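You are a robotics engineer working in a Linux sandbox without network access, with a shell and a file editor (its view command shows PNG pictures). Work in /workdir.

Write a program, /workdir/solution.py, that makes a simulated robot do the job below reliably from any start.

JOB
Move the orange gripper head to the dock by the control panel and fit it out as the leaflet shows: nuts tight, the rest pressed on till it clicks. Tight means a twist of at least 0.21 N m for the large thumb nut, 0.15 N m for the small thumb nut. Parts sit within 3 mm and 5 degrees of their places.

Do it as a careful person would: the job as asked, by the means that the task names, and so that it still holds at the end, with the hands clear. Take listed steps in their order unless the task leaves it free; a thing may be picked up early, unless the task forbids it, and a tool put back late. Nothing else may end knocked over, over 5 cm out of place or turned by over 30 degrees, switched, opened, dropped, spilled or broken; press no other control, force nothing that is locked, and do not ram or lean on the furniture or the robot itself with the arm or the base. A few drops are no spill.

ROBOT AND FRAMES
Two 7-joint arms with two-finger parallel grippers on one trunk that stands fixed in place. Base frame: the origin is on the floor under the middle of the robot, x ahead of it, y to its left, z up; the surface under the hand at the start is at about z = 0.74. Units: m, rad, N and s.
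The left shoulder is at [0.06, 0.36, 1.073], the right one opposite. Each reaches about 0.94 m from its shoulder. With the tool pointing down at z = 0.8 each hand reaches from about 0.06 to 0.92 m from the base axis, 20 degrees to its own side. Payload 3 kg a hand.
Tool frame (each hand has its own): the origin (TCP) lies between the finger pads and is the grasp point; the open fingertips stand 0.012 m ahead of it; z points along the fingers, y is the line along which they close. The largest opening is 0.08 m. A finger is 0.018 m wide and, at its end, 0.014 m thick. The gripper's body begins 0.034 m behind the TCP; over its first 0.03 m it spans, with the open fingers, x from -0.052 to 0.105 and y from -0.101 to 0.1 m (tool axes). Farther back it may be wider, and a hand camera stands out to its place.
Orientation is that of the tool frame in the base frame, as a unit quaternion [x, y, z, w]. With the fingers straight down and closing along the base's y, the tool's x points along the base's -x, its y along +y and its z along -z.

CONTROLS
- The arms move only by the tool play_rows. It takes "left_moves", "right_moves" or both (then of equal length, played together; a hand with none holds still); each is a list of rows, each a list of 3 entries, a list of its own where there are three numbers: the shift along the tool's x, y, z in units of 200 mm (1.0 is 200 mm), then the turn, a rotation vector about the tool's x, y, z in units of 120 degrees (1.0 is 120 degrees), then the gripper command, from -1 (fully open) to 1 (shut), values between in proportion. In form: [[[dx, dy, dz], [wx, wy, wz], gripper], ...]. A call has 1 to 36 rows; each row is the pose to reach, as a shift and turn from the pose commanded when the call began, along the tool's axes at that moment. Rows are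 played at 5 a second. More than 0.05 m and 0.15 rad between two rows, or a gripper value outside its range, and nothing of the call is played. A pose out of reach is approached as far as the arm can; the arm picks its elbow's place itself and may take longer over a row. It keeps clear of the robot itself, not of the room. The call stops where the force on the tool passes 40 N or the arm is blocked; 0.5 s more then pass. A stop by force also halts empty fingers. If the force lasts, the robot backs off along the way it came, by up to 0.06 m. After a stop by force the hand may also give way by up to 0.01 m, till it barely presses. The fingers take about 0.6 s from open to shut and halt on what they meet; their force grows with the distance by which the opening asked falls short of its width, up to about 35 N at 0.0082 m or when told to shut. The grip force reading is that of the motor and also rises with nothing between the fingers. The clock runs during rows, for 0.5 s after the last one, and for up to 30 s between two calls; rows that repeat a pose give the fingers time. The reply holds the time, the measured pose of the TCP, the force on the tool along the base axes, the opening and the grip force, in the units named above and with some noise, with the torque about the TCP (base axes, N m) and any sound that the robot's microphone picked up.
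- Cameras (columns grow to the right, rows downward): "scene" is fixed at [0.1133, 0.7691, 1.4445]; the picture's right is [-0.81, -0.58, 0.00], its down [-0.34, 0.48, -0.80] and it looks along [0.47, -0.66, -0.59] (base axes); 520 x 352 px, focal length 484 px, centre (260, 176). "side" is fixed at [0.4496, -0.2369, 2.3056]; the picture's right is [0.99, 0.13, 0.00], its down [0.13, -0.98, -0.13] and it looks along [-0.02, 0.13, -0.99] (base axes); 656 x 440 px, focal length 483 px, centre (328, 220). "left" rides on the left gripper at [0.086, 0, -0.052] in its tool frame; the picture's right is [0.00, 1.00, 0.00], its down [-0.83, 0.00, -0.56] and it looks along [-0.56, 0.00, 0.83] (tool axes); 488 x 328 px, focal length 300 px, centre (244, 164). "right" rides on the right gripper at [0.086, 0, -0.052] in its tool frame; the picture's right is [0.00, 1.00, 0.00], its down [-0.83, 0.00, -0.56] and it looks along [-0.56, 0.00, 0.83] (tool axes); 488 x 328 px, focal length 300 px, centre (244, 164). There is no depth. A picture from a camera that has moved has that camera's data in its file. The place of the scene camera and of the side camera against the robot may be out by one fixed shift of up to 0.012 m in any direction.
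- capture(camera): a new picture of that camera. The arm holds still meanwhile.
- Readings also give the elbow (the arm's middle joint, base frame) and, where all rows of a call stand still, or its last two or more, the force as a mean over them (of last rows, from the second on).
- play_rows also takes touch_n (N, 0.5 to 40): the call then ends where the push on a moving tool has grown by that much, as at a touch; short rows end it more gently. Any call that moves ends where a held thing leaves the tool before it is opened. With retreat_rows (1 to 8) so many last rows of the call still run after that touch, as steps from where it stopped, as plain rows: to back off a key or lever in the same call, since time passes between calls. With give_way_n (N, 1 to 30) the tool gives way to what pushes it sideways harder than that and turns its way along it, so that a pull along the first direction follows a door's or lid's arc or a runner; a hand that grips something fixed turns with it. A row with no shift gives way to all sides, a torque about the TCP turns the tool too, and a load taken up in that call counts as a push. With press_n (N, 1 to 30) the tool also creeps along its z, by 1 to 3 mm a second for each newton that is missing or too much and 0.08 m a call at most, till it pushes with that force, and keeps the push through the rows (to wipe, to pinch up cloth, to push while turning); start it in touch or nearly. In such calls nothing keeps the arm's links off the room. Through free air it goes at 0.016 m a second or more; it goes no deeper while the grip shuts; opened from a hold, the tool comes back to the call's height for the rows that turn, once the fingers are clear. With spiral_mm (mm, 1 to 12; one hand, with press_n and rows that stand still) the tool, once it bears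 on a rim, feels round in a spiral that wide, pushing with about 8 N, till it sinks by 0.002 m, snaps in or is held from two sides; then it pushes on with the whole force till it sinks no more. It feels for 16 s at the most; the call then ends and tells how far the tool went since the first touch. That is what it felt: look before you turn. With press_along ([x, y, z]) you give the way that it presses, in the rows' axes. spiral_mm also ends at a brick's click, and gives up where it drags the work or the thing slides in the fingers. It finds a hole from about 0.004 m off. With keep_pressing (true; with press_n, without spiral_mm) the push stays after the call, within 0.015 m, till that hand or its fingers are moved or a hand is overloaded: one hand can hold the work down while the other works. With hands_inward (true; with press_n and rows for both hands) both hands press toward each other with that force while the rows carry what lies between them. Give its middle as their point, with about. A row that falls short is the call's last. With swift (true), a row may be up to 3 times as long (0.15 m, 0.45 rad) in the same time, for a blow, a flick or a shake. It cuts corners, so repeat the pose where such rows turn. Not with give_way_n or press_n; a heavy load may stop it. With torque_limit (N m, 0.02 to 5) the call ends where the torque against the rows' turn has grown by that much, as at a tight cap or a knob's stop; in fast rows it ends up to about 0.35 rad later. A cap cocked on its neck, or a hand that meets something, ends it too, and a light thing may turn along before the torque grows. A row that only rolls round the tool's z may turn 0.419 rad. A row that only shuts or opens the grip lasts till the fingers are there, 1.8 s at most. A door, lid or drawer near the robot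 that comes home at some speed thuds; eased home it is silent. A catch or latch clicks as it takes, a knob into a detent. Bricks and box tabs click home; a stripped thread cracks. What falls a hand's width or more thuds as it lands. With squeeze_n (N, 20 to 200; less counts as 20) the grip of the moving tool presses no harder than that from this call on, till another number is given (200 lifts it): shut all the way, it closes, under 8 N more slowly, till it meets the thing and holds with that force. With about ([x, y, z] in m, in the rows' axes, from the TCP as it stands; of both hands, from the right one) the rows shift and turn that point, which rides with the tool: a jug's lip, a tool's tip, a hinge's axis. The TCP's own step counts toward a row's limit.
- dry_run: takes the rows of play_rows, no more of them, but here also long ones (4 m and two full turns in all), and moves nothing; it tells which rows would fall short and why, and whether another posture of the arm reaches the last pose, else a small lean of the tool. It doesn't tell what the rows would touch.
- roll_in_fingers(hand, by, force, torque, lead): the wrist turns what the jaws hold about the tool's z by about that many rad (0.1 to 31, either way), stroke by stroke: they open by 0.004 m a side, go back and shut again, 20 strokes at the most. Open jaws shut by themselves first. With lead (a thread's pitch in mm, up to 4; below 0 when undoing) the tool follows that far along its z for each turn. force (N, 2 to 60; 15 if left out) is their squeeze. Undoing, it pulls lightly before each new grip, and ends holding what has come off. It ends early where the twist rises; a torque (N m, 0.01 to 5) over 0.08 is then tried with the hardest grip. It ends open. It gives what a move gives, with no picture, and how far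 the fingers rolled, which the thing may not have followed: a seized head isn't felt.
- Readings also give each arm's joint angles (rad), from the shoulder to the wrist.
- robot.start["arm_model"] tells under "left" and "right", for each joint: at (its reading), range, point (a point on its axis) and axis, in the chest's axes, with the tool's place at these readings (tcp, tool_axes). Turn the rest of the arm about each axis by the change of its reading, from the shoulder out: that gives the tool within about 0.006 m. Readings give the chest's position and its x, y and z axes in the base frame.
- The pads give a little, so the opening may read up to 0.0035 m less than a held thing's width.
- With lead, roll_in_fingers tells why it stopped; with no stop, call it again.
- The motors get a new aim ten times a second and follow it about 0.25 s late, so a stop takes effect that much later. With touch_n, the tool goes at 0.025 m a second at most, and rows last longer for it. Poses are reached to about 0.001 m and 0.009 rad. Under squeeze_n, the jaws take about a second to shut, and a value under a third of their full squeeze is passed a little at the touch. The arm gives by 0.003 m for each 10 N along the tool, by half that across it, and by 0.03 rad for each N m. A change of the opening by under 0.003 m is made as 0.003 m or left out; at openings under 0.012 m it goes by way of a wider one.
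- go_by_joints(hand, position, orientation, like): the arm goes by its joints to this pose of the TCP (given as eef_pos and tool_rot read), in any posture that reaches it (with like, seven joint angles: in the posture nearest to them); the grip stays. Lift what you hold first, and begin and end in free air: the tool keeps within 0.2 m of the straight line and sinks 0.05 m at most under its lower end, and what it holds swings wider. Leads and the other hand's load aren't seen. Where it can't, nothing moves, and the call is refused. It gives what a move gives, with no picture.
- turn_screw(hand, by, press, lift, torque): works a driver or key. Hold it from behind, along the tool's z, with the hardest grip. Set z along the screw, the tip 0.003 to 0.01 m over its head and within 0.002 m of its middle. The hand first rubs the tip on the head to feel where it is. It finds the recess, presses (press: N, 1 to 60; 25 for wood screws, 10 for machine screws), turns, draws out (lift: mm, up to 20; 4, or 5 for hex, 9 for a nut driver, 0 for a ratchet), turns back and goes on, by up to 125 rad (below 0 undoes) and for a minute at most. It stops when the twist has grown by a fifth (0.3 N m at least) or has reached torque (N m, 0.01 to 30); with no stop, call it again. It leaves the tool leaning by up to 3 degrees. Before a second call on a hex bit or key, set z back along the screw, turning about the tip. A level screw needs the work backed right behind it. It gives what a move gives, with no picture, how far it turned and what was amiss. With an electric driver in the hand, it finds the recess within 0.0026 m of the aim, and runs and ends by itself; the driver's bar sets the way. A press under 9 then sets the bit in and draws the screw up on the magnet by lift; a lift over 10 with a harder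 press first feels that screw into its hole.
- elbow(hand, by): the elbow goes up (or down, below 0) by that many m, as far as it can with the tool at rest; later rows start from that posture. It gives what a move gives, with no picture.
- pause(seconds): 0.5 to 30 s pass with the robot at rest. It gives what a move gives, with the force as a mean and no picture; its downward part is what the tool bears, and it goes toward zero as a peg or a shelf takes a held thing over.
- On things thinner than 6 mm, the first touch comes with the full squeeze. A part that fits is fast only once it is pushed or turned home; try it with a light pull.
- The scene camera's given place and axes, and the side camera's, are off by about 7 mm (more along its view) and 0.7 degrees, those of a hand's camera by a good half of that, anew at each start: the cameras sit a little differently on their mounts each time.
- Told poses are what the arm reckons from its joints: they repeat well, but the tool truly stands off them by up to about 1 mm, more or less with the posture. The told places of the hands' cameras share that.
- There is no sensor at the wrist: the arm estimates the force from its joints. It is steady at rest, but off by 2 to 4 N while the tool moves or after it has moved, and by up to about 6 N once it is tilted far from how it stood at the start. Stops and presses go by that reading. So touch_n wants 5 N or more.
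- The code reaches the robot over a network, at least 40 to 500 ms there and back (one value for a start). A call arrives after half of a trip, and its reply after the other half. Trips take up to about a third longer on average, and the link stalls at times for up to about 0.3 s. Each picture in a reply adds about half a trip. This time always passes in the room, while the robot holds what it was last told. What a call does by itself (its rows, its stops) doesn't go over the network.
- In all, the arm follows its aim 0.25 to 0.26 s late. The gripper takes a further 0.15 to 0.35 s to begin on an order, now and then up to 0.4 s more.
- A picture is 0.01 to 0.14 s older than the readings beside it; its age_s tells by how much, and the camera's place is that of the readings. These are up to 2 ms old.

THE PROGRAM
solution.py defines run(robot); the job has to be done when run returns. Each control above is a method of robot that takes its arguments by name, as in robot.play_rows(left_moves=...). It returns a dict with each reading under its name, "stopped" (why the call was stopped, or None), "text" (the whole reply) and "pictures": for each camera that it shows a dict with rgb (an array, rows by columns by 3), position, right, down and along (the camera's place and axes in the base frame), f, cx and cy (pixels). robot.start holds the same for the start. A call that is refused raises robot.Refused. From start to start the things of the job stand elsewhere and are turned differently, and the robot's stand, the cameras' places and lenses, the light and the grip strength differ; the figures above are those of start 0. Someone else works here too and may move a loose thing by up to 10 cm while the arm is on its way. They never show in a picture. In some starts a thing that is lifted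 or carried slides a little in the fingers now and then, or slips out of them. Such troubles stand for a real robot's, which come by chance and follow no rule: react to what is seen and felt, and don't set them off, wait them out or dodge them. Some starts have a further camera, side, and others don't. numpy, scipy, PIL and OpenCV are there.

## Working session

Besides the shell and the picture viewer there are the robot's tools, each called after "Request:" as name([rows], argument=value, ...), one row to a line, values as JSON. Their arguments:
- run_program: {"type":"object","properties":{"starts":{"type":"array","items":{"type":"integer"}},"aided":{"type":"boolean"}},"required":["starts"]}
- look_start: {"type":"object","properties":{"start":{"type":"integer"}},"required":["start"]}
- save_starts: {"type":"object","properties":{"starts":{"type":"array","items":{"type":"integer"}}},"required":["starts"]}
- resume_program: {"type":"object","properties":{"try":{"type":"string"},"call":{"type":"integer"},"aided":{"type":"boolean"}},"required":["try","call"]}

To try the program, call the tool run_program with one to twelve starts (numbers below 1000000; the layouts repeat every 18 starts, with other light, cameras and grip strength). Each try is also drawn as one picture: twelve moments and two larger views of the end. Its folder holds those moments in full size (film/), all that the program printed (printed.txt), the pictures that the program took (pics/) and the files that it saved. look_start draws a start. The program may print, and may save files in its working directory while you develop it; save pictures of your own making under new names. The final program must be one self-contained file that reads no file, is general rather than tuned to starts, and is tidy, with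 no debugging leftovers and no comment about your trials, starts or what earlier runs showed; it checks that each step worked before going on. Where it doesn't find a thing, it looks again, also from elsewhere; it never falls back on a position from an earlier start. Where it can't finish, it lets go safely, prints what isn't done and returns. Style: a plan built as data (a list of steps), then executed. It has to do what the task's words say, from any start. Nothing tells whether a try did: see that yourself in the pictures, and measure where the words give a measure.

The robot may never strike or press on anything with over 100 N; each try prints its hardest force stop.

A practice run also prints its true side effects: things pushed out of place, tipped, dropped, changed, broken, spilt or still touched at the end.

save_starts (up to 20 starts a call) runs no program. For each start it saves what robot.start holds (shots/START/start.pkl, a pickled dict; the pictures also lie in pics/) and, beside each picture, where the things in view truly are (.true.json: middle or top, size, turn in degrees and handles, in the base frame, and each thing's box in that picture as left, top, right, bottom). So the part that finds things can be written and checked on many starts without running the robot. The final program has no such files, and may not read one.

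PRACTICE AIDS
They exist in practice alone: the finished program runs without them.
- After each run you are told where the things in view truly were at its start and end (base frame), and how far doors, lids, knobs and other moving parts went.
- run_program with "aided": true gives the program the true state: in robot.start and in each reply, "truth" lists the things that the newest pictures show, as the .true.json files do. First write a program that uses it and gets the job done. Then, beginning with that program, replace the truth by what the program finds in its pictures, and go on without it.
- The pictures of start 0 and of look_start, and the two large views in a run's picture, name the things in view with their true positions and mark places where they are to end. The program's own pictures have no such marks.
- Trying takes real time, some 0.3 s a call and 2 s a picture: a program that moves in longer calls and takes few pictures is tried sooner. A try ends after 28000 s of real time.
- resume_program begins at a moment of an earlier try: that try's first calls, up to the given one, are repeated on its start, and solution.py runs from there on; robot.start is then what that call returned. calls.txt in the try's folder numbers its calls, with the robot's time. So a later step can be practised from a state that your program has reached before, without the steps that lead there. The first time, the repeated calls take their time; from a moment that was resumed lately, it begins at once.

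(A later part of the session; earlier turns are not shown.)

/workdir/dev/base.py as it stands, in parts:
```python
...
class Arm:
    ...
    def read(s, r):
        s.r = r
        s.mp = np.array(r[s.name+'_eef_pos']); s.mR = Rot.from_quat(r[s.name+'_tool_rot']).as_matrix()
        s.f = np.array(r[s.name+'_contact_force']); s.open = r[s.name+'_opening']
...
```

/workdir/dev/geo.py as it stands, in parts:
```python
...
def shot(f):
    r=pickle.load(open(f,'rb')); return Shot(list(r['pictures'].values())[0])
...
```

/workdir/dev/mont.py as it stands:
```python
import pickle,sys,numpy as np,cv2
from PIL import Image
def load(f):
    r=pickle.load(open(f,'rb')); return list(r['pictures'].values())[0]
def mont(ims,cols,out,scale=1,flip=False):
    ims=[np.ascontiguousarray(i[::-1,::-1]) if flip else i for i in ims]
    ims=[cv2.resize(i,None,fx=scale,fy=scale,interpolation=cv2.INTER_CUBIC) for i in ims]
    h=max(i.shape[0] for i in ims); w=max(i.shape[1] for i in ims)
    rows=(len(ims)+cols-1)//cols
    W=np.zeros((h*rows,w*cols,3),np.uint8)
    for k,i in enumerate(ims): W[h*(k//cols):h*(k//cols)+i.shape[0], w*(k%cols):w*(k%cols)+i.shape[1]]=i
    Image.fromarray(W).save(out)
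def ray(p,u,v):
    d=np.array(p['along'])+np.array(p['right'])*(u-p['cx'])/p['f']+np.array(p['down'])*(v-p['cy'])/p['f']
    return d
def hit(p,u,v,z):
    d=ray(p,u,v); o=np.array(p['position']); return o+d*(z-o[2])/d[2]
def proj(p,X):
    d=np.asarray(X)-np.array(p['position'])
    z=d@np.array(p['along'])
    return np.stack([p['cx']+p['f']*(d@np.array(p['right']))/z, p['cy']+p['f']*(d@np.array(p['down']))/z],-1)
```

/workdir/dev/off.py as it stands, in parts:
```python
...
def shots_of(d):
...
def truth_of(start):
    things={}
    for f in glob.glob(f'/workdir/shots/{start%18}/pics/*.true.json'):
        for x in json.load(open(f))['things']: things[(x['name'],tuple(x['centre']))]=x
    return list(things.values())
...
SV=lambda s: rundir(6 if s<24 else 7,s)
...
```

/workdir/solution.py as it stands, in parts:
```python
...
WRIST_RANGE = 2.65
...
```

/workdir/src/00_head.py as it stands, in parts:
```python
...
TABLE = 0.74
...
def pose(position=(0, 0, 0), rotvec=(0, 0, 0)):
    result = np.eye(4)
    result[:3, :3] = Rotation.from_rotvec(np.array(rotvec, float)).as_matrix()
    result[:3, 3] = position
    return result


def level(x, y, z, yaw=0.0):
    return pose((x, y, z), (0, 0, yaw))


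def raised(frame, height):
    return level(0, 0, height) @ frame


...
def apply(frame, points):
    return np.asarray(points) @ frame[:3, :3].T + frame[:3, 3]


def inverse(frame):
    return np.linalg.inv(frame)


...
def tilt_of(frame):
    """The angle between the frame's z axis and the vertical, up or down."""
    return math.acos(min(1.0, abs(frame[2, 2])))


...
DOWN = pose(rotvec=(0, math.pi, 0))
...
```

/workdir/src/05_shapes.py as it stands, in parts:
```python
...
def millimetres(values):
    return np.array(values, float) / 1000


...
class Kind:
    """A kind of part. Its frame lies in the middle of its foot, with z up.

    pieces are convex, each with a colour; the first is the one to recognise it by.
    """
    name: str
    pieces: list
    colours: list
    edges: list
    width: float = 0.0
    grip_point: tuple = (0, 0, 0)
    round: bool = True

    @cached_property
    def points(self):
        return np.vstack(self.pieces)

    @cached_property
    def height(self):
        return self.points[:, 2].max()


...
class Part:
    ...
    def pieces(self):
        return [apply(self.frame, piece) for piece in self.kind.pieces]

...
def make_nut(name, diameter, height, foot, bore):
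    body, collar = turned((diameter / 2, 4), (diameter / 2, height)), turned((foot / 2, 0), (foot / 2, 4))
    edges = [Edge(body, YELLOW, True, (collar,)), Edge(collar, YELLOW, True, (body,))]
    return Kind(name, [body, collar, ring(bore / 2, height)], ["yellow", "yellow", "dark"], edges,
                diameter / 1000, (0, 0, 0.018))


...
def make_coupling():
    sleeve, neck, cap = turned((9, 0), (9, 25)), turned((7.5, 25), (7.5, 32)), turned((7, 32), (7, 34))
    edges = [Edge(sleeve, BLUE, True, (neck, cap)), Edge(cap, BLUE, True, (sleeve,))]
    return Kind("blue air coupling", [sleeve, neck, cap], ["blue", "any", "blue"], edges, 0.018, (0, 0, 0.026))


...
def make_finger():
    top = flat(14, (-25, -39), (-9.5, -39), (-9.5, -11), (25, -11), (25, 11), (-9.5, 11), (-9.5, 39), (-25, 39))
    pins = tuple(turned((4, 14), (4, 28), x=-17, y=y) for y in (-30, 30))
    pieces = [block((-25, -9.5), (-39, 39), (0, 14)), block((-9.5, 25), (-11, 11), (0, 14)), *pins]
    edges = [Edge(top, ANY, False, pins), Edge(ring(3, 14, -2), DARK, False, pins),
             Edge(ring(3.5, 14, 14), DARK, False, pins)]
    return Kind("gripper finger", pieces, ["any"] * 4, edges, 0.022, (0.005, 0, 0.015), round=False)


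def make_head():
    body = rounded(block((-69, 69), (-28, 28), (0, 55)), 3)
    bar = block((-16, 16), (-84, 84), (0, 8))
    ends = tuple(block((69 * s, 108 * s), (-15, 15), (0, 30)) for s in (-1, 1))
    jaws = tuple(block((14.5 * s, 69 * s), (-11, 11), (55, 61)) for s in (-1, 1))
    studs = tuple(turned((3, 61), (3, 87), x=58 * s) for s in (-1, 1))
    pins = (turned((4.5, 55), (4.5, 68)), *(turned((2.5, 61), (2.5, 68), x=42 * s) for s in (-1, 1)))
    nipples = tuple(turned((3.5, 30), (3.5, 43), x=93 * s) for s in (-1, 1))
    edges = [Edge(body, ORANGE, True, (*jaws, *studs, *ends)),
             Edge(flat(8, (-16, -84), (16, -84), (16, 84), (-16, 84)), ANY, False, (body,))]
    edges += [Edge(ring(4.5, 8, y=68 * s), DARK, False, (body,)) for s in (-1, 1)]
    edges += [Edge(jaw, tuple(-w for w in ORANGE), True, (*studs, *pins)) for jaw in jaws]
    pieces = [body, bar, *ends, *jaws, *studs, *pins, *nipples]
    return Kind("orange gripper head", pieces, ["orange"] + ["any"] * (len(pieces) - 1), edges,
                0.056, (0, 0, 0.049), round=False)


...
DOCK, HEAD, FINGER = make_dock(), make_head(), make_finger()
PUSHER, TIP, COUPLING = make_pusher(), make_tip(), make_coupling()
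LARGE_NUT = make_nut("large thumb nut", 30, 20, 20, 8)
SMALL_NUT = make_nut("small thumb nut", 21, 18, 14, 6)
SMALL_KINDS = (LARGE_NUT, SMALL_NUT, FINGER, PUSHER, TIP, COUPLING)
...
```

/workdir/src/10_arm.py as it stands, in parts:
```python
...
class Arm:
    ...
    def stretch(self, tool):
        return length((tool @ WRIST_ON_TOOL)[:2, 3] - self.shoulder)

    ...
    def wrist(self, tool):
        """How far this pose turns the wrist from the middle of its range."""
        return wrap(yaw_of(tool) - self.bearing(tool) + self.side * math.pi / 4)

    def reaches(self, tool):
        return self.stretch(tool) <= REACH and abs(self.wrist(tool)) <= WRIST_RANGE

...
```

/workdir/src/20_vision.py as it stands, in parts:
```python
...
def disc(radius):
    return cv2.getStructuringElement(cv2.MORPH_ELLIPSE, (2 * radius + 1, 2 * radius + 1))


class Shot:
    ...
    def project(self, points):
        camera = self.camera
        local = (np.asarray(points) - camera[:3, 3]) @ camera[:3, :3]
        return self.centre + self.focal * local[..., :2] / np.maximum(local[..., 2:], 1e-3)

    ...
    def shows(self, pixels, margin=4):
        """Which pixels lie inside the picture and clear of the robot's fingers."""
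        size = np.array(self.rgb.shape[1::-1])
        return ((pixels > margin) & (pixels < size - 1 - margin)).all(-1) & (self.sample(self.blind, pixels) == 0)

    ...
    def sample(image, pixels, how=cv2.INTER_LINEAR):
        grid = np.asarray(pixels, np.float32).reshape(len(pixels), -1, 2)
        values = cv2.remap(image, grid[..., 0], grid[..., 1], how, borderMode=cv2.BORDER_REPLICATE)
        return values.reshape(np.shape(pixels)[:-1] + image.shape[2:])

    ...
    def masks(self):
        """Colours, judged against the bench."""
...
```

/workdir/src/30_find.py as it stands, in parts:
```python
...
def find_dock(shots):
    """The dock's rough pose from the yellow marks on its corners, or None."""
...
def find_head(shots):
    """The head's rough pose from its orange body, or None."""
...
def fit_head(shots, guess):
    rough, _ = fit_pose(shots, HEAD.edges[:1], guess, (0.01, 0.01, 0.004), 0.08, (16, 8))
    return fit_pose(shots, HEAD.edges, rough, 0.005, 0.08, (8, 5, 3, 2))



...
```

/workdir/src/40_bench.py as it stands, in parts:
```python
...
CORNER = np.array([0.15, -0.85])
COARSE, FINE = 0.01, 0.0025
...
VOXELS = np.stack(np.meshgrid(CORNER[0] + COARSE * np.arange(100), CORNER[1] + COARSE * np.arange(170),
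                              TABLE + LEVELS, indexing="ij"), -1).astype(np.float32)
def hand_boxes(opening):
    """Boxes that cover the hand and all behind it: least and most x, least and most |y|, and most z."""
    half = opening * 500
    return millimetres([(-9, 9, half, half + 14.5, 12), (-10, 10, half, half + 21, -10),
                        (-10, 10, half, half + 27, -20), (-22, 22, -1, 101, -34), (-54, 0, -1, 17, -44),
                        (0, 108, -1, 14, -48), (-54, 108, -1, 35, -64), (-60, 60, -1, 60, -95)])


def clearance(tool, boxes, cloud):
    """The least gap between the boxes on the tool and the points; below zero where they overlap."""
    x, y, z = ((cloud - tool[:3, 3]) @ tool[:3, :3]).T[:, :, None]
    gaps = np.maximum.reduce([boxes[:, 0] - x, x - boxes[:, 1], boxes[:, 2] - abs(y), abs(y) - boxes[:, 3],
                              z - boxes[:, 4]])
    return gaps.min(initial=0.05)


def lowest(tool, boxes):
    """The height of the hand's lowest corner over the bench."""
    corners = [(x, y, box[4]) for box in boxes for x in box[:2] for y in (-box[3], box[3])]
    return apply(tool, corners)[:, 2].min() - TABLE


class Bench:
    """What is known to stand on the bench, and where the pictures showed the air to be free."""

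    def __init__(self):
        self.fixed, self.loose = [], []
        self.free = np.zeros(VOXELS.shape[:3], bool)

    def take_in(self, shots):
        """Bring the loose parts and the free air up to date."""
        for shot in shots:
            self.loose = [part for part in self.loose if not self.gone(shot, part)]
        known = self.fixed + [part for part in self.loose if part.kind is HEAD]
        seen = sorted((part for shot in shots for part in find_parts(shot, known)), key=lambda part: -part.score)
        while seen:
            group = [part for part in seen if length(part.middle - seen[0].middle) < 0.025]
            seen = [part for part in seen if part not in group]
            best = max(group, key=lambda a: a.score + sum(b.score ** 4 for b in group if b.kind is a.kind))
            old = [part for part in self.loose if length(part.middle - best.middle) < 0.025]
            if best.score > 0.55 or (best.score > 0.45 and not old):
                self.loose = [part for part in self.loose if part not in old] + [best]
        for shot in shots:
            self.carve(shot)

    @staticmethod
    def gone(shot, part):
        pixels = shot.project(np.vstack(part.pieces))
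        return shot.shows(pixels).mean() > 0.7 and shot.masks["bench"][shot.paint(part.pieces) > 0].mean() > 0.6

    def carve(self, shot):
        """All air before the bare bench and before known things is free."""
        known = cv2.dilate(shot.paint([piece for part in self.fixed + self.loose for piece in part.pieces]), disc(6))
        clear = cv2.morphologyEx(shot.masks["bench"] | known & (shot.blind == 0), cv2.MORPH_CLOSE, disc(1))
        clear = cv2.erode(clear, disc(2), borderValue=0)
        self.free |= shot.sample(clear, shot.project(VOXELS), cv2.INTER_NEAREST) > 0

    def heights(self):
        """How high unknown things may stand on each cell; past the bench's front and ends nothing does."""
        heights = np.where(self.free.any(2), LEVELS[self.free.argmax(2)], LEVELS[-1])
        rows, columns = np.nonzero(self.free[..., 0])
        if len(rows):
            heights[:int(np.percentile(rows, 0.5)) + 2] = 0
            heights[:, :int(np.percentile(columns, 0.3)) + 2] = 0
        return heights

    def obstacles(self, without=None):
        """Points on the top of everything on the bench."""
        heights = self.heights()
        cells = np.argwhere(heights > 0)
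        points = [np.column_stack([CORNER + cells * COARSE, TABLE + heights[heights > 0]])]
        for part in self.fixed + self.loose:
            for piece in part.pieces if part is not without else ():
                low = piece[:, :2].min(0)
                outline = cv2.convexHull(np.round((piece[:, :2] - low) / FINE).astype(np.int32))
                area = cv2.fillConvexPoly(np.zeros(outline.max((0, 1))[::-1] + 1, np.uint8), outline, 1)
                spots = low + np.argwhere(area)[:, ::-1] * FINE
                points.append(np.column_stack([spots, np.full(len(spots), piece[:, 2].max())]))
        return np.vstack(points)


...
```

View /workdir/runs/013_start4/film.png

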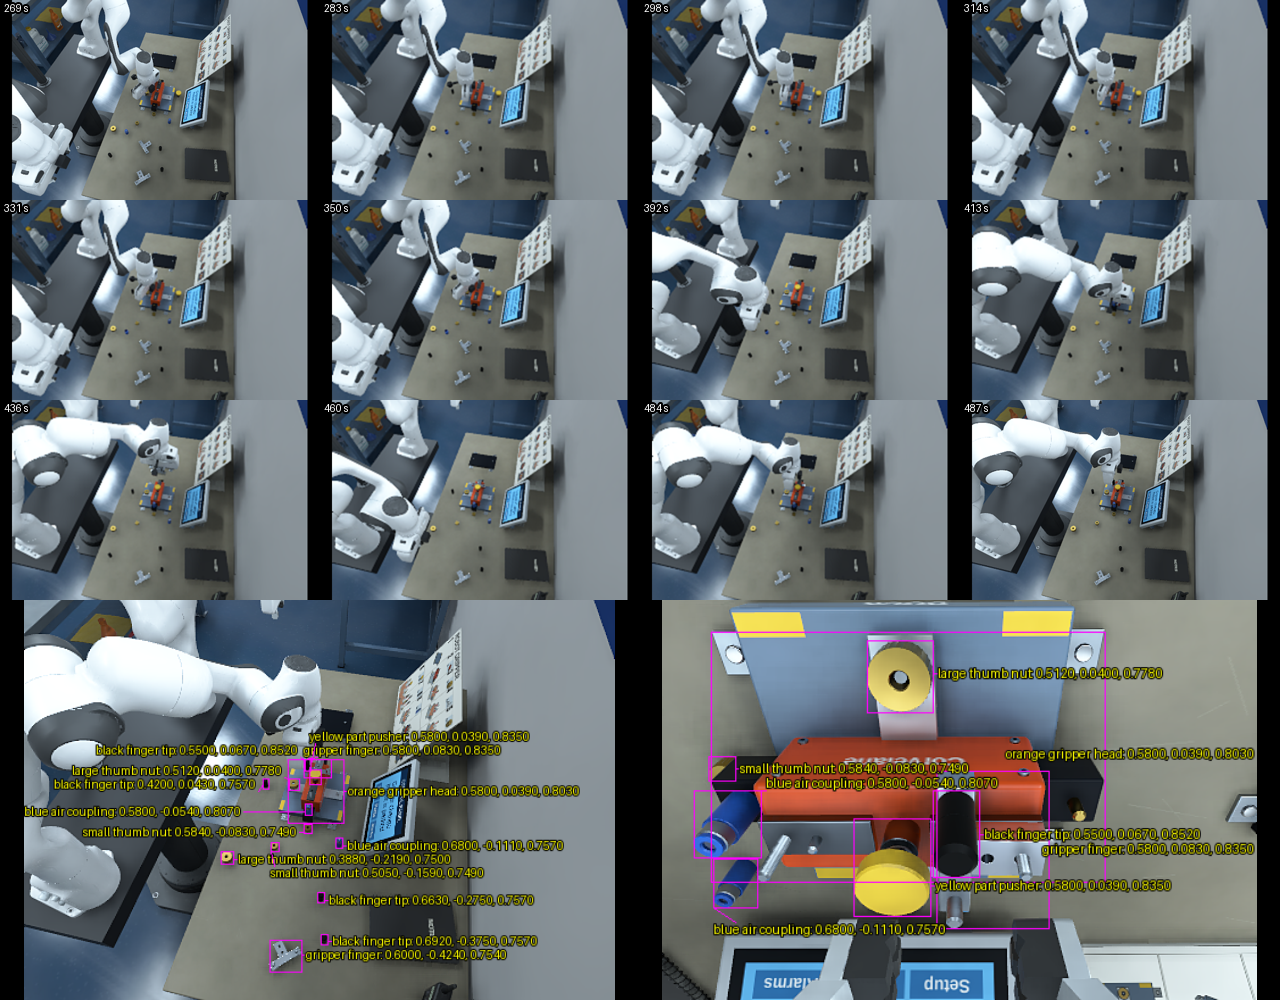

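```bash
cd /workdir; python3 - <<'E'
import re
def sub(f,a,b,n=1):
    s=open(f).read(); assert a in s,(f,a); open(f,'w').write(s.replace(a,b) if n==0 else s.replace(a,b,n))
f='src/05_shapes.py'
sub(f,'''    round: bool = True

''','''    symmetry: int = 24

    @property
    def round(self):
        return self.symmetry > 2

    @cached_property
    def spins(self):
        """Turns about its axis that leave it looking the same."""
        return [level(0, 0, 0, 2 * math.pi * i / self.symmetry) for i in range(self.symmetry)]

''')
sub(f,'(0.005, 0, 0.015), round=False)','(0.005, 0, 0.015), 1)')
sub(f,'''edges,
                0.056, (0, 0, 0.049), round=False)''','''edges,
                0.056, (0, 0, 0.049), 2)''')
sub(f,'0.018, (0, 0, 0.026))','0.018, (0, 0, 0.029))')
sub(f,'diameter / 1000, (0, 0, 0.018))','diameter / 1000, (0, 0, 0.019))')
f='src/40_bench.py'
sub(f,'''def clearance(tool, boxes, cloud):
    """The least gap between the boxes on the tool and the points; below zero where they overlap."""
''','''def clearance(tool, boxes, cloud):
    """The least gap between each box on the tool and the points; below zero where they overlap."""
    cloud = cloud[(abs(cloud[:, :2] - tool[:2, 3]) < 0.17).all(1)]
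''')
sub(f,'return gaps.min(initial=0.05)','return gaps.min(0, initial=0.05)')
s=open(f).read()
s=s[:s.index('    def obstacles(self')]+'''    def unknown(self):
        """Points on the top of what is not known to be free."""
        heights = self.heights()
        return np.column_stack([CORNER + np.argwhere(heights > 0) * COARSE, TABLE + heights[heights > 0]])

    def known(self, without=None):
        """Points on the top of the dock and the parts."""
        return np.vstack([np.zeros((0, 3))] + [tops(part) for part in self.fixed + self.loose if part is not without])

    def bare_spots(self, radius):
        """Places with nothing but bare bench within the radius."""
        bare = self.free[..., 0].astype(np.uint8)
        bare[tuple(np.round((self.known()[:, :2] - CORNER) / COARSE).astype(int).T)] = 0
        return CORNER + COARSE * np.argwhere(cv2.erode(bare, disc(round(radius / COARSE)), borderValue=0))
'''
s=s.replace('''class Bench:''','''def tops(part):
    """Points that cover the top of each piece of the part."""
    points = []
    for piece in part.pieces:
        low = piece[:, :2].min(0)
        outline = cv2.convexHull(np.round((piece[:, :2] - low) / FINE).astype(np.int32))
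        area = cv2.fillConvexPoly(np.zeros(outline.max((0, 1))[::-1] + 1, np.uint8), outline, 1)
        spots = low + np.argwhere(area)[:, ::-1] * FINE
        points.append(np.column_stack([spots, np.full(len(spots), piece[:, 2].max())]))
    return np.vstack(points)


class Bench:''')
open(f,'w').write(s)
E
cat > src/45_plan.py <<'E'


# ---------------------------------------------------------------- the plan

@dataclass(eq=False)
class Step:
    """Put a part of one kind on each seat (x, y, z in mm, and a yaw) of each base.

    lead_in is the length in mm of the stud or pin that the part goes over; means names
    the method of Job that makes it fast, and settings are passed to that.
    """
    kind: Kind
    base: Kind
    seats: list
    lead_in: float
    means: str
    settings: tuple = ()

    def seats_on(self, parts):
        return [Seat(part, level(*millimetres(seat[:3]), seat[3]), self.kind)
                for part in parts if part.kind is self.base for seat in self.seats]


@dataclass(eq=False)
class Seat:
    base: Part
    offset: np.ndarray
    kind: Kind

    @property
    def frame(self):
        return self.base.frame @ self.offset


@dataclass
class Thread:
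    pitch: float
    length: float
    torque: float


PLAN = [
    Step(HEAD, DOCK, [(0, 0, 0, math.pi / 2)], 21, "lay_on"),
    Step(LARGE_NUT, HEAD, [(0, -68, 8, 0), (0, 68, 8, 0)], 13, "screw_on", (Thread(0.00125, 0.0075, 0.21),)),
    Step(FINGER, HEAD, [(44, 0, 61, 0), (-44, 0, 61, math.pi)], 26, "lay_on"),
    Step(SMALL_NUT, HEAD, [(58, 0, 75, 0), (-58, 0, 75, 0)], 12, "screw_on", (Thread(0.001, 0.006, 0.15),)),
    Step(PUSHER, HEAD, [(0, 0, 55, 0)], 13, "press_on"),
    Step(TIP, FINGER, [(-17, -30, 14, 0), (-17, 30, 14, 0)], 14, "press_on"),
    Step(COUPLING, HEAD, [(93, 0, 30, 0), (-93, 0, 30, 0)], 13, "press_on"),
]


def assembled(dock):
    """All parts as they will stand in the end."""
    parts = [dock]
    for step in PLAN:
        parts += [Part(step.kind, seat.frame) for seat in step.seats_on(parts)]
    return parts[1:]
E
cat > src/47_choose.py <<'E'


# ---------------------------------------------------------------- choosing arms and grips

GRIP_PLAY, RELEASE_PLAY = 0.016, 0.010
LEANS = (0, -0.18, -0.35, 0.25)


@dataclass(eq=False)
class Move:
    """A way to take a part to a target (a seat or a place on the bench)."""
    cost: float
    arm: Arm
    part: Part
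    hold: np.ndarray
    target: object


def holds(kind, leans=(0,)):
    """The ways to hold a standing part, each as its pose in the tool frame."""
    return [inverse(raised(level(*kind.grip_point, yaw), 0.004 * abs(lean)) @ DOWN @ pose(rotvec=(0, lean, 0)))
            for yaw in ((0, math.pi) if kind.symmetry == 1 else (0,)) for lean in leans]


class Room:
    """Rates tool poses by how easily an arm gets there among the things on the bench."""

    def __init__(self, bench, without=None, extra=()):
        self.known = np.vstack([bench.known(without), *map(tops, extra)])
        self.unknown = bench.unknown()

    def cost(self, arm, tool, opening):
        boxes = hand_boxes(opening)
        if not arm.reaches(tool) or lowest(tool, boxes) < 0.0015:
            return math.inf
        gaps = clearance(tool, boxes, self.known)
        if gaps.min() < 0.0005:
            return math.inf
        gaps = np.minimum(gaps, clearance(tool, boxes, self.unknown) + 0.005)
        crowding = np.sum(np.maximum(0, 1 - gaps / 0.015) ** 2)
        return crowding + 0.03 * arm.wrist(tool) ** 2 + 20 * max(0, arm.stretch(tool) - 0.7) + 3 * tilt_of(tool)

    def easiest(self, arm, thing, hold, play):
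        """The least cost of having the part, held so, where the thing is, and the tool's pose for it."""
        tools = [thing.frame @ spin @ inverse(hold) for spin in thing.kind.spins]
        return min(((self.cost(arm, tool, thing.kind.width + play), tool) for tool in tools), key=lambda pair: pair[0])

    def sweep(self, arm, tool, opening):
        """The lowest and highest turn about the tool's axis between which the hand is free."""
        boxes = hand_boxes(opening)

        def limit(way):
            for turn in way * np.arange(0.03, 2.6, 0.03):
                turned_tool = tool @ level(0, 0, 0, turn)
                if abs(arm.wrist(tool) - turn) > WRIST_RANGE or clearance(turned_tool, boxes, self.known).min() < 0.003:
                    break
            return turn - way * 0.03

        low, high = limit(-1), limit(1)
        excess = max(0.0, high - low - 2.5) / (high - low + 1e-9)
        return low * (1 - excess), high * (1 - excess)


def best_move(bench, arms, parts, targets, leans=(0,), extra=()):
    """The easiest way for one arm to take one of the parts to one of the targets, or None."""
    moves = []
    for part in parts:
        room = Room(bench, part, extra)
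        for arm, hold in itertools.product(arms, holds(part.kind, leans)):
            cost = room.easiest(arm, part, hold, GRIP_PLAY)[0]
            if cost < math.inf:
                moves += [Move(cost + room.easiest(arm, target, hold, RELEASE_PLAY)[0], arm, part, hold, target)
                          for target in targets]
    return min((move for move in moves if move.cost < math.inf), key=lambda move: move.cost, default=None)


def best_relay(bench, arms, parts, seats, extra=()):
    """A move that takes one of the parts to a bare spot from which it can go on to a seat, or None."""
    kind = parts[0].kind
    size = np.linalg.norm(kind.points[:, :2], axis=1).max()
    for margin in (0.05, 0.035, 0.02):
        spots = bench.bare_spots(size + margin)
        far = np.max([np.linalg.norm(spots - arm.shoulder, axis=1) for arm in arms], 0)
        from_dock = np.linalg.norm(spots - bench.fixed[0].frame[:2, 3], axis=1)
        rating = 5 * np.maximum(far, 0.66) + abs(from_dock - 0.22)
        for spot in spots[np.argsort(rating)[:60:6]]:
            room = Room(bench, extra=extra)
            stands = [Part(kind, level(*spot, TABLE, yaw)) for yaw in np.arange(0, 2 * math.pi, math.pi / 4)]
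            stands = [stand for stand in stands[:1 if kind.round else None] if any(
                room.easiest(arm, stand, hold, GRIP_PLAY)[0] + Room(bench).easiest(arm, seat, hold, RELEASE_PLAY)[0] < 8
                for arm in arms for hold in holds(kind) for seat in seats)]
            move = stands and best_move(bench, arms, parts, stands, LEANS)
            if move:
                return move
    return None
E
cat > tmp/t15.py <<'E'
exec(open('/workdir/dev/off.py').read())
K={k.name:k for k in SMALL_KINDS+(HEAD,)}
for st in map(int,sys.argv[1:]):
    arms,shots,log=shots_of(SV(st)); T=truth_of(st); arms=list(arms.values())
    b=Bench(); d=Part(DOCK,find_dock(shots)); b.fixed.append(d)
    b.loose=[Part(K[x['name']],level(*x['centre'][:2],TABLE+(0.006 if 'head' in x['name'] else 0),math.radians(x['yaw']))) for x in T if x['name'] in K]
    for s in shots: b.carve(s)
    t0=time.time(); out=[]
    full=assembled(d)
    for p in list(b.loose):
        if p.kind is HEAD: continue
        room=Room(b,p,full); c=min(room.easiest(a,p,h,GRIP_PLAY)[0] for a in arms for h in holds(p.kind,LEANS))
        if c>2: out.append(f'[crowded {p.kind.name} {c:.1f}]')
    for step in PLAN:
        seats=step.seats_on(b.fixed); n=0
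        while seats:
            parts=[p for p in b.loose if p.kind is step.kind]
            m=best_move(b,arms,parts,seats)
            if m is None:
                n+=1
                m=best_relay(b,arms,parts,seats)
                if m is None or n>6: out.append('FAIL '+step.kind.name); b.fixed+=[Part(step.kind,s.frame) for s in seats]; break
                b.loose.remove(m.part); b.loose.append(m.target); out.append(f'relay {m.arm.name[0]}{m.cost:.1f} lean{tilt_of(m.hold):.2f}->{m.target.frame[:2,3].round(2)}')
                continue
            room=Room(b,m.part); c,tool=room.easiest(m.arm,m.target,m.hold,RELEASE_PLAY)
            txt=f'{step.kind.name.split()[-1]}:{m.arm.name[0]}{m.cost-c:.1f}+{c:.1f}'
            if step.means=='screw_on': txt+=str(np.round(room.sweep(m.arm,tool,step.kind.width+0.009),2))
            out.append(txt)
            b.loose.remove(m.part); b.fixed.append(Part(step.kind,m.target.frame)); seats.remove(m.target)
    print(st%18,f'{time.time()-t0:.0f}s',' '.join(out))
E
(python3 tmp/t15.py $(seq 18 26) > tmp/o1.txt 2>&1 & python3 tmp/t15.py $(seq 27 35) > tmp/o2.txt 2>&1; wait); cat tmp/o1.txt tmp/o2.txt
```

```text
0 8s [crowded blue air coupling 6.3] head:r0.5+0.0 nut:r0.0+0.5[-0.39  0.39] nut:r0.0+0.6[-0.39  0.39] finger:r0.0+0.5 relay r1.3 lean0.18->[0.4  0.14] finger:r0.2+0.5 nut:r0.0+0.3[-1.25  1.25] nut:r0.0+0.3[-1.26  1.24] pusher:r0.0+0.2 tip:r0.0+0.4 tip:r0.0+0.5 tip:r0.0+0.5 tip:r0.1+0.5 coupling:r0.0+0.9 coupling:r11.7+1.2
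1 7s head:l1.4+0.0 nut:l0.0+0.5[-0.39  0.39] nut:r0.1+0.6[-0.39  0.39] finger:r0.3+0.5 finger:l2.5+0.5 nut:r0.0+0.3[-1.25  1.25] nut:l0.0+0.3[-1.26  1.24] pusher:r0.0+0.1 tip:r0.0+0.4 tip:r0.0+0.5 tip:r0.0+0.5 tip:r0.0+0.5 coupling:r0.0+0.9 coupling:l0.1+1.0
2 8s head:l0.0+0.0 nut:l0.0+0.5[-0.39  0.39] relay r0.0 lean0.00->[ 0.47 -0.01] nut:l0.0+0.6[-0.39  0.39] finger:r0.1+1.1 relay r0.1 lean0.00->[ 0.51 -0.15] finger:l0.0+0.5 nut:l0.0+0.3[-1.25  1.25] nut:l1.7+0.3[-1.3  1.2] pusher:l0.0+0.1 tip:l0.4+0.4 tip:r0.0+0.9 tip:r5.3+1.7 relay r2.1 lean0.35->[ 0.51 -0.04] tip:l0.0+0.5 coupling:r0.0+1.2 relay r0.0 lean0.00->[ 0.51 -0.04] coupling:l0.0+1.0
3 9s [crowded blue air coupling 2.0] head:l1.0+0.0 nut:l0.0+0.5[-0.39  0.39] nut:l0.0+0.6[-0.39  0.39] finger:r0.0+0.5 finger:r3.3+0.5 nut:r0.0+0.3[-1.25  1.25] nut:r0.6+0.3[-1.24  1.26] pusher:l0.9+0.1 tip:l0.0+0.4 tip:r0.0+0.5 tip:r0.0+0.5 tip:r0.0+0.5 coupling:r0.0+1.1 coupling:l15.8+1.0
4 9s [crowded small thumb nut inf] [crowded yellow part pusher 7.4] head:l1.9+0.0 nut:l0.0+0.5[-0.39  0.39] nut:l0.0+0.6[-0.39  0.39] finger:r0.0+0.5 finger:r0.1+0.5 nut:l0.0+0.3[-1.25  1.25] relay r2.3 lean0.18->[ 0.44 -0.13] nut:r0.0+0.3[-1.25  1.25] pusher:l7.4+0.2 tip:l0.0+0.4 tip:r0.0+0.5 tip:r0.0+0.5 tip:r0.0+0.5 coupling:r0.0+1.1 coupling:r0.0+1.3
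5 9s head:l0.4+0.0 nut:l0.0+0.5[-0.39  0.39] nut:l0.7+0.6[-0.39  0.39] finger:r0.0+0.5 finger:r0.2+1.0 nut:l0.0+0.3[-1.25  1.25] nut:l0.0+0.3[-1.26  1.24] pusher:l4.7+0.1 tip:l0.0+0.4 tip:r0.0+0.5 tip:l0.0+0.5 tip:r0.0+0.5 coupling:r0.0+1.1 coupling:r0.0+2.1
6 12s [crowded gripper finger inf] [crowded yellow part pusher 4.9] head:l0.0+0.0 nut:l0.0+0.5[-0.39  0.39] nut:l0.1+0.6[-0.39  0.39] finger:r0.1+0.5 FAIL gripper finger nut:l0.0+0.3[-1.25  1.25] nut:r0.0+0.3[-1.25  1.25] pusher:l18.3+0.1 tip:l0.0+0.4 tip:r0.0+0.5 tip:r0.0+0.5 tip:r0.0+0.5 coupling:l0.0+1.0 coupling:r0.0+1.1
7 7s [crowded small thumb nut 3.3] [crowded yellow part pusher 3.0] [crowded black finger tip 8.1] [crowded blue air coupling 8.2] head:l0.1+1.6 nut:l0.0+0.5[-0.39  0.39] nut:l0.0+8.2[-0.39  0.39] finger:r3.8+1.8 relay r1.5 lean0.18->[ 0.55 -0.17] finger:l0.6+0.5 nut:l1.4+0.3[-1.25  1.25] relay r3.8 lean0.18->[ 0.55 -0.04] nut:l0.0+0.3[-1.3  1.2] relay r4.0 lean0.35->[ 0.54 -0.03] pusher:l0.0+0.5 tip:l0.0+0.5 tip:l0.2+0.5 relay r0.3 lean0.00->[ 0.55 -0.04] tip:l0.0+0.5 relay l8.8 lean0.35->[ 0.55 -0.04] tip:l0.0+0.6 coupling:r0.2+1.9 relay r9.3 lean0.35->[ 0.55 -0.04] coupling:l0.0+1.0
8 8s head:l3.2+0.0 nut:l0.0+0.5[-0.39  0.39] nut:l0.0+1.0[-0.39  0.39] finger:r0.0+0.5 finger:r9.0+1.0 nut:r0.0+0.3[-1.25  1.25] nut:l0.0+0.3[-1.25  1.25] pusher:l0.0+0.1 tip:r0.0+0.4 tip:r0.0+0.5 tip:r0.0+0.5 tip:r0.5+1.2 coupling:l0.0+1.0 coupling:r0.0+1.1
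9 6s head:l3.3+0.0 nut:l0.0+0.5[-0.39  0.39] nut:r0.0+0.6[-0.39  0.39] finger:r0.0+0.5 finger:r0.2+0.5 nut:l0.0+0.3[-1.25  1.25] nut:r0.7+0.3[-1.25  1.25] pusher:r0.0+0.1 tip:l0.0+0.4 tip:r0.0+0.5 tip:r0.0+0.5 tip:r0.0+0.5 coupling:r0.0+0.9 coupling:r0.1+1.1
10 6s [crowded black finger tip 2.6] head:l4.3+0.0 nut:r0.0+0.5[-0.39  0.39] nut:r0.0+0.6[-0.39  0.39] finger:r0.0+0.5 finger:l0.0+0.5 nut:r0.0+0.3[-1.25  1.25] nut:r0.0+0.3[-1.25  1.25] pusher:l1.2+0.1 tip:r0.0+0.4 tip:r0.0+0.5 tip:r0.0+0.5 tip:r10.6+0.5 coupling:r0.0+0.9 coupling:r0.0+1.1
11 6s head:l0.5+0.0 nut:l0.0+0.5[-0.39  0.39] nut:l0.4+0.6[-0.39  0.39] finger:l0.1+0.5 relay r0.2 lean0.00->[ 0.46 -0.32] finger:r0.2+1.0 nut:r0.0+0.3[-1.24  1.26] nut:l0.2+0.3[-1.26  1.24] pusher:l0.1+0.1 tip:l0.0+0.4 tip:r0.0+0.5 tip:r0.0+0.5 tip:r0.0+1.1 coupling:r0.0+1.1 coupling:r0.0+2.1
12 5s [crowded gripper finger 2.2] head:l0.8+0.0 nut:r0.0+0.5[-0.39  0.39] nut:r0.0+0.6[-0.39  0.39] finger:r8.4+0.5 relay r1.5 lean0.18->[ 0.46 -0.32] finger:r0.0+0.5 nut:r0.0+0.3[-1.25  1.25] nut:r0.0+0.3[-1.25  1.25] pusher:l0.0+0.2 tip:r0.0+0.4 tip:r0.0+0.5 tip:r0.0+0.5 tip:r0.0+0.5 coupling:r0.0+0.9 coupling:r1.9+1.1
13 6s [crowded small thumb nut 3.2] head:l0.2+0.0 nut:r0.0+0.5[-0.39  0.39] nut:r0.0+0.6[-0.39  0.39] finger:r0.0+0.6 finger:r0.2+0.5 nut:r0.0+0.3[-1.25  1.25] nut:r3.9+0.3[-1.26  1.24] pusher:l0.0+0.2 tip:r0.0+0.4 tip:r0.0+0.5 tip:r0.0+0.5 tip:r0.0+0.5 coupling:r0.0+1.0 coupling:r1.2+1.2
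14 6s [crowded small thumb nut inf] [crowded yellow part pusher 2.1] head:l0.7+0.0 nut:l0.0+0.5[-0.39  0.39] nut:r0.0+0.8[-0.39  0.39] finger:r0.1+0.5 finger:r0.1+0.5 nut:r0.0+0.3[-1.25  1.25] relay r4.7 lean0.35->[0.42 0.19] nut:r0.0+0.3[-1.25  1.25] pusher:l0.1+0.2 tip:r0.0+0.4 tip:r0.5+0.5 tip:r2.8+0.5 tip:r5.5+0.5 coupling:l0.0+1.0 coupling:r0.0+1.2
15 6s head:l2.9+0.0 nut:r0.0+0.5[-0.3   0.39] nut:l0.0+0.6[-0.39  0.39] finger:r0.1+0.5 finger:r5.0+0.5 nut:r0.0+0.3[-1.25  1.25] nut:r0.0+0.3[-1.25  1.25] pusher:l0.6+0.2 tip:l0.0+0.4 tip:r0.0+0.5 tip:r0.0+0.5 tip:r0.0+0.5 coupling:l0.0+1.0 coupling:l0.1+1.0
16 12s [crowded gripper finger inf] [crowded yellow part pusher inf] head:l20.2+0.6 nut:l0.0+0.5[-0.39  0.39] FAIL large thumb nut relay r2.1 lean0.35->[ 0.69 -0.33] finger:r0.2+1.8 FAIL gripper finger nut:l0.0+0.3[-1.26  1.24] nut:l1.4+0.3[-1.2  1.3] relay l14.2 lean0.25->[0.53 0.29] pusher:l0.0+0.6 tip:l0.2+0.5 tip:l0.6+0.5 relay r0.0 lean0.00->[0.52 0.  ] tip:l0.0+0.5 relay r0.0 lean0.00->[0.52 0.  ] tip:l0.0+0.6 coupling:l0.0+1.0 coupling:l0.0+1.0
17 5s head:l0.0+0.0 nut:r0.0+0.5[-0.39  0.39] nut:r0.0+0.6[-0.39  0.39] finger:r0.3+0.5 finger:r2.9+0.5 nut:r0.0+0.3[-1.25  1.25] nut:r0.0+0.3[-1.25  1.25] pusher:l0.0+0.1 tip:r0.0+0.4 tip:r0.0+0.5 tip:r0.0+0.5 tip:r0.0+0.5 coupling:r0.0+0.9 coupling:r0.9+1.1
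```

```bash
cd /workdir; python3 - <<'E'
def sub(f,a,b,n=1):
    s=open(f).read(); assert a in s,(f,a); open(f,'w').write(s.replace(a,b,n))
f='src/40_bench.py'
sub(f,'''        self.free = np.zeros(VOXELS.shape[:3], bool)
''','''        self.free = np.zeros(VOXELS.shape[:3], bool)
        self.bare = np.zeros(VOXELS.shape[:2], bool)
''')
sub(f,'''        known = self.fixed + [part for part in self.loose if part.kind is HEAD]
''','''        if not self.of_kind(HEAD, self.fixed):
            self.follow_head(shots)
        known = self.fixed + self.of_kind(HEAD, self.loose)
''')
sub(f,'''    @staticmethod
    def gone(''','''    @staticmethod
    def of_kind(kind, parts):
        return [part for part in parts if part.kind is kind]

    def follow_head(self, shots):
        for guess in [part.frame for part in self.of_kind(HEAD, self.loose)] + [None]:
            guess = find_head(shots) if guess is None else guess
            views = [shot for shot in shots if guess is not None
                     and shot.shows(shot.project(apply(guess, HEAD.pieces[0]))).mean() > 0.5]
            frame, share = fit_head(views, guess) if views else (None, 0.0)
            if share > 0.5:
                self.loose = [part for part in self.loose if part.kind is not HEAD] + [Part(HEAD, frame, share)]
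                return

    @staticmethod
    def gone(''')
sub(f,'''        self.free |= shot.sample(clear, shot.project(VOXELS), cv2.INTER_NEAREST) > 0
''','''        pixels = shot.project(VOXELS)
        self.free |= shot.sample(clear, pixels, cv2.INTER_NEAREST) > 0
        self.bare |= shot.sample(clear & shot.masks["bench"], pixels[:, :, 0], cv2.INTER_NEAREST) > 0
''')
sub(f,'bare = self.free[..., 0].astype(np.uint8)','bare = cv2.morphologyEx(self.bare.astype(np.uint8), cv2.MORPH_CLOSE, disc(1))')
f='src/47_choose.py'
s=open(f).read()
s=s[:s.index('def best_move(')]+'''def best_move(bench, arms, parts, targets, leans=(0,)):
    """The easiest way for one arm to take one of the parts to one of the targets, or None."""
    moves = []
    for part in parts:
        room = Room(bench, part)
        for arm, hold in itertools.product(arms, holds(part.kind, leans)):
            cost = room.easiest(arm, part, hold, GRIP_PLAY)[0]
            if cost < math.inf:
                moves += [Move(cost + room.easiest(arm, target, hold, RELEASE_PLAY)[0], arm, part, hold, target)
                          for target in targets]
    return min((move for move in moves if move.cost < math.inf), key=lambda move: move.cost, default=None)


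def good_stands(bench, arms, kind, seats, near):
    """Places on the bare bench from which one arm can take a part on to a seat, in lists by spot."""
    room, later = Room(bench), Room(bench, extra=assembled(bench.fixed[0]))
    onward = [(arm, hold) for arm in arms for hold in holds(kind)
              if any(room.easiest(arm, seat, hold, RELEASE_PLAY)[0] < math.inf for seat in seats)]
    yaws = [0] if kind.round else np.arange(0, 2 * math.pi, math.pi / 4)
    for margin in (0.05, 0.035, 0.02):
        spots = bench.bare_spots(np.linalg.norm(kind.points[:, :2], axis=1).max() + margin)
        stretches = np.max([np.linalg.norm(spots - arm.shoulder, axis=1) for arm in arms], 0)
        spots = spots[np.argsort(4 * np.maximum(stretches, 0.68) + np.linalg.norm(spots - near[:2], axis=1))]
        while len(spots):
            stands = [Part(kind, level(*spots[0], TABLE, yaw)) for yaw in yaws]
            yield [stand for stand in stands
                   if any(later.easiest(arm, stand, hold, GRIP_PLAY)[0] < 1 for arm, hold in onward)]
            spots = spots[np.linalg.norm(spots - spots[0], axis=1) > 0.05]


def best_relay(bench, arms, parts, seats):
    """A move that takes one of the parts to a stand from which it can go on to a seat, or None."""
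    spots = filter(None, good_stands(bench, arms, parts[0].kind, seats, parts[0].middle))
    moves = (best_move(bench, arms, parts, stands, LEANS) for stands in itertools.islice(spots, 6))
    return next(filter(None, moves), None)


def hemmed_in(bench, arms, part):
    """Whether the part will be hard to get at once the steps up to its own are done."""
    parts = assembled(bench.fixed[0])
    last = max(i for i, other in enumerate(parts) if other.kind is part.kind)
    now, later = (min(room.easiest(arm, part, hold, GRIP_PLAY)[0] for arm in arms for hold in holds(part.kind, LEANS))
                  for room in (Room(bench, part), Room(bench, part, parts[:last])))
    return later > now + 1.5
'''
open(f,'w').write(s)
f='tmp/t15.py'
s=open(f).read()
a=s.index("    for p in list(b.loose):"); b=s.index("    for step in PLAN:")
s=s[:a]+'''    for p in list(b.loose):
        if hemmed_in(b,arms,p):
            step=[s for s in PLAN if s.kind is p.kind][0]
            m=best_relay(b,arms,[p],step.seats_on([d]+full))
            if m is None: out.append('NOCLEAR '+p.kind.name); continue
            b.loose.remove(m.part); b.loose.append(m.target); out.append(f'[clear {p.kind.name} {m.arm.name[0]}{m.cost:.1f} lean{tilt_of(m.hold):.2f}->{m.target.frame[:2,3].round(2)}]')
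'''+s[b:]
s=s.replace("txt=f'{step.kind.name.split()[-1]}:{m.arm.name[0]}{m.cost-c:.1f}+{c:.1f}'","txt=f'{step.kind.name.split()[-1][0]}:{m.arm.name[0]}'+(f'{m.cost-c:.0f}+{c:.0f}' if m.cost>2.5 else '')").replace("if step.means=='screw_on': txt","if 0: txt")
open(f,'w').write(s)
E
(python3 tmp/t15.py $(seq 18 26) > tmp/o1.txt 2>&1 & python3 tmp/t15.py $(seq 27 35) > tmp/o2.txt 2>&1; wait); cat tmp/o1.txt tmp/o2.txt
```

```text
0 7s h:r n:r n:r f:r relay r1.3 lean0.18->[ 0.58 -0.35] f:r n:r n:r p:r t:r t:r t:r t:r c:r c:r12+1
1 7s h:l n:l n:r f:r f:l3+1 n:r n:l p:r t:r t:r t:r t:r c:r c:l
2 7s h:l n:l relay r0.0 lean0.00->[ 0.51 -0.15] n:l f:r relay r0.1 lean0.00->[ 0.51 -0.15] f:l n:l n:l p:l t:l t:r t:r5+2 relay r2.1 lean0.35->[ 0.61 -0.04] t:l c:r relay r0.0 lean0.00->[ 0.47 -0.18] c:l
3 8s h:l n:l n:l f:r f:r3+1 n:r n:r p:l t:l t:r t:r t:r c:r c:l16+1
4 8s [clear yellow part pusher l1.2 lean0.18->[0.43 0.2 ]] h:l n:l n:l f:r f:r n:l relay r2.3 lean0.18->[ 0.52 -0.13] n:r p:r t:l t:r t:r t:r c:r c:r
5 8s h:l n:l n:l f:r f:r n:l n:l p:l5+0 t:l t:r t:l t:r c:r c:r
6 8s [clear gripper finger r0.0 lean0.00->[ 0.64 -0.31]] h:l n:l n:l f:r f:r n:l n:r p:l18+0 t:l t:r t:r t:r c:l c:r
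7 7s [clear yellow part pusher r0.6 lean0.00->[ 0.56 -0.16]] [clear black finger tip l5.3 lean0.35->[0.53 0.  ]] h:l n:l n:l0+8 f:r4+2 FAIL gripper finger n:l relay r3.8 lean0.18->[0.51 0.16] n:l p:l t:l t:l t:l relay r0.3 lean0.00->[ 0.53 -0.13] t:l c:r relay r9.3 lean0.35->[ 0.53 -0.13] c:l
8 9s h:l3+0 n:l n:l f:r f:r9+1 n:r n:l p:l t:r t:r t:r t:r c:l c:r
9 7s h:l3+0 n:l n:r f:r f:r n:l n:r p:r t:l t:r t:r t:r c:r c:r
10 8s [clear black finger tip l1.1 lean0.18->[0.37 0.08]] h:l4+0 n:r n:r f:r f:l n:r n:r p:l t:l t:r t:r t:r c:r c:r
11 8s h:l n:l n:l f:l relay r0.2 lean0.00->[ 0.46 -0.32] f:r n:r n:l p:l t:l t:r t:r t:r c:r c:r
12 6s h:l n:r n:r f:r8+1 relay r1.5 lean0.18->[ 0.46 -0.32] f:r n:r n:r p:l t:r t:r t:r t:r c:r c:r2+1
13 7s h:l n:r n:r f:r f:r n:r n:r4+0 p:l t:r t:r t:r t:r c:r c:r
14 8s [clear small thumb nut r0.8 lean0.00->[ 0.43 -0.17]] h:l n:l n:r f:r f:r n:r n:r p:l t:r t:r t:r3+0 t:r6+1 c:l c:r
15 7s h:l3+0 n:r n:l f:r f:r5+1 n:r n:r p:l t:l t:r t:r t:r c:l c:l
16 7s [clear gripper finger r0.8 lean0.00->[ 0.69 -0.33]] [clear yellow part pusher l6.4 lean0.35->[0.53 0.29]] h:l20+1 n:l relay l2.1 lean0.18->[0.61 0.31] n:l0+9 f:r FAIL gripper finger n:l n:l p:l t:l t:l relay r0.0 lean0.00->[0.52 0.01] t:l relay r0.0 lean0.00->[0.52 0.01] t:l c:l c:l
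17 5s h:l n:r n:r f:r f:r3+1 n:r n:r p:l t:r t:r t:r t:r c:r c:r
```

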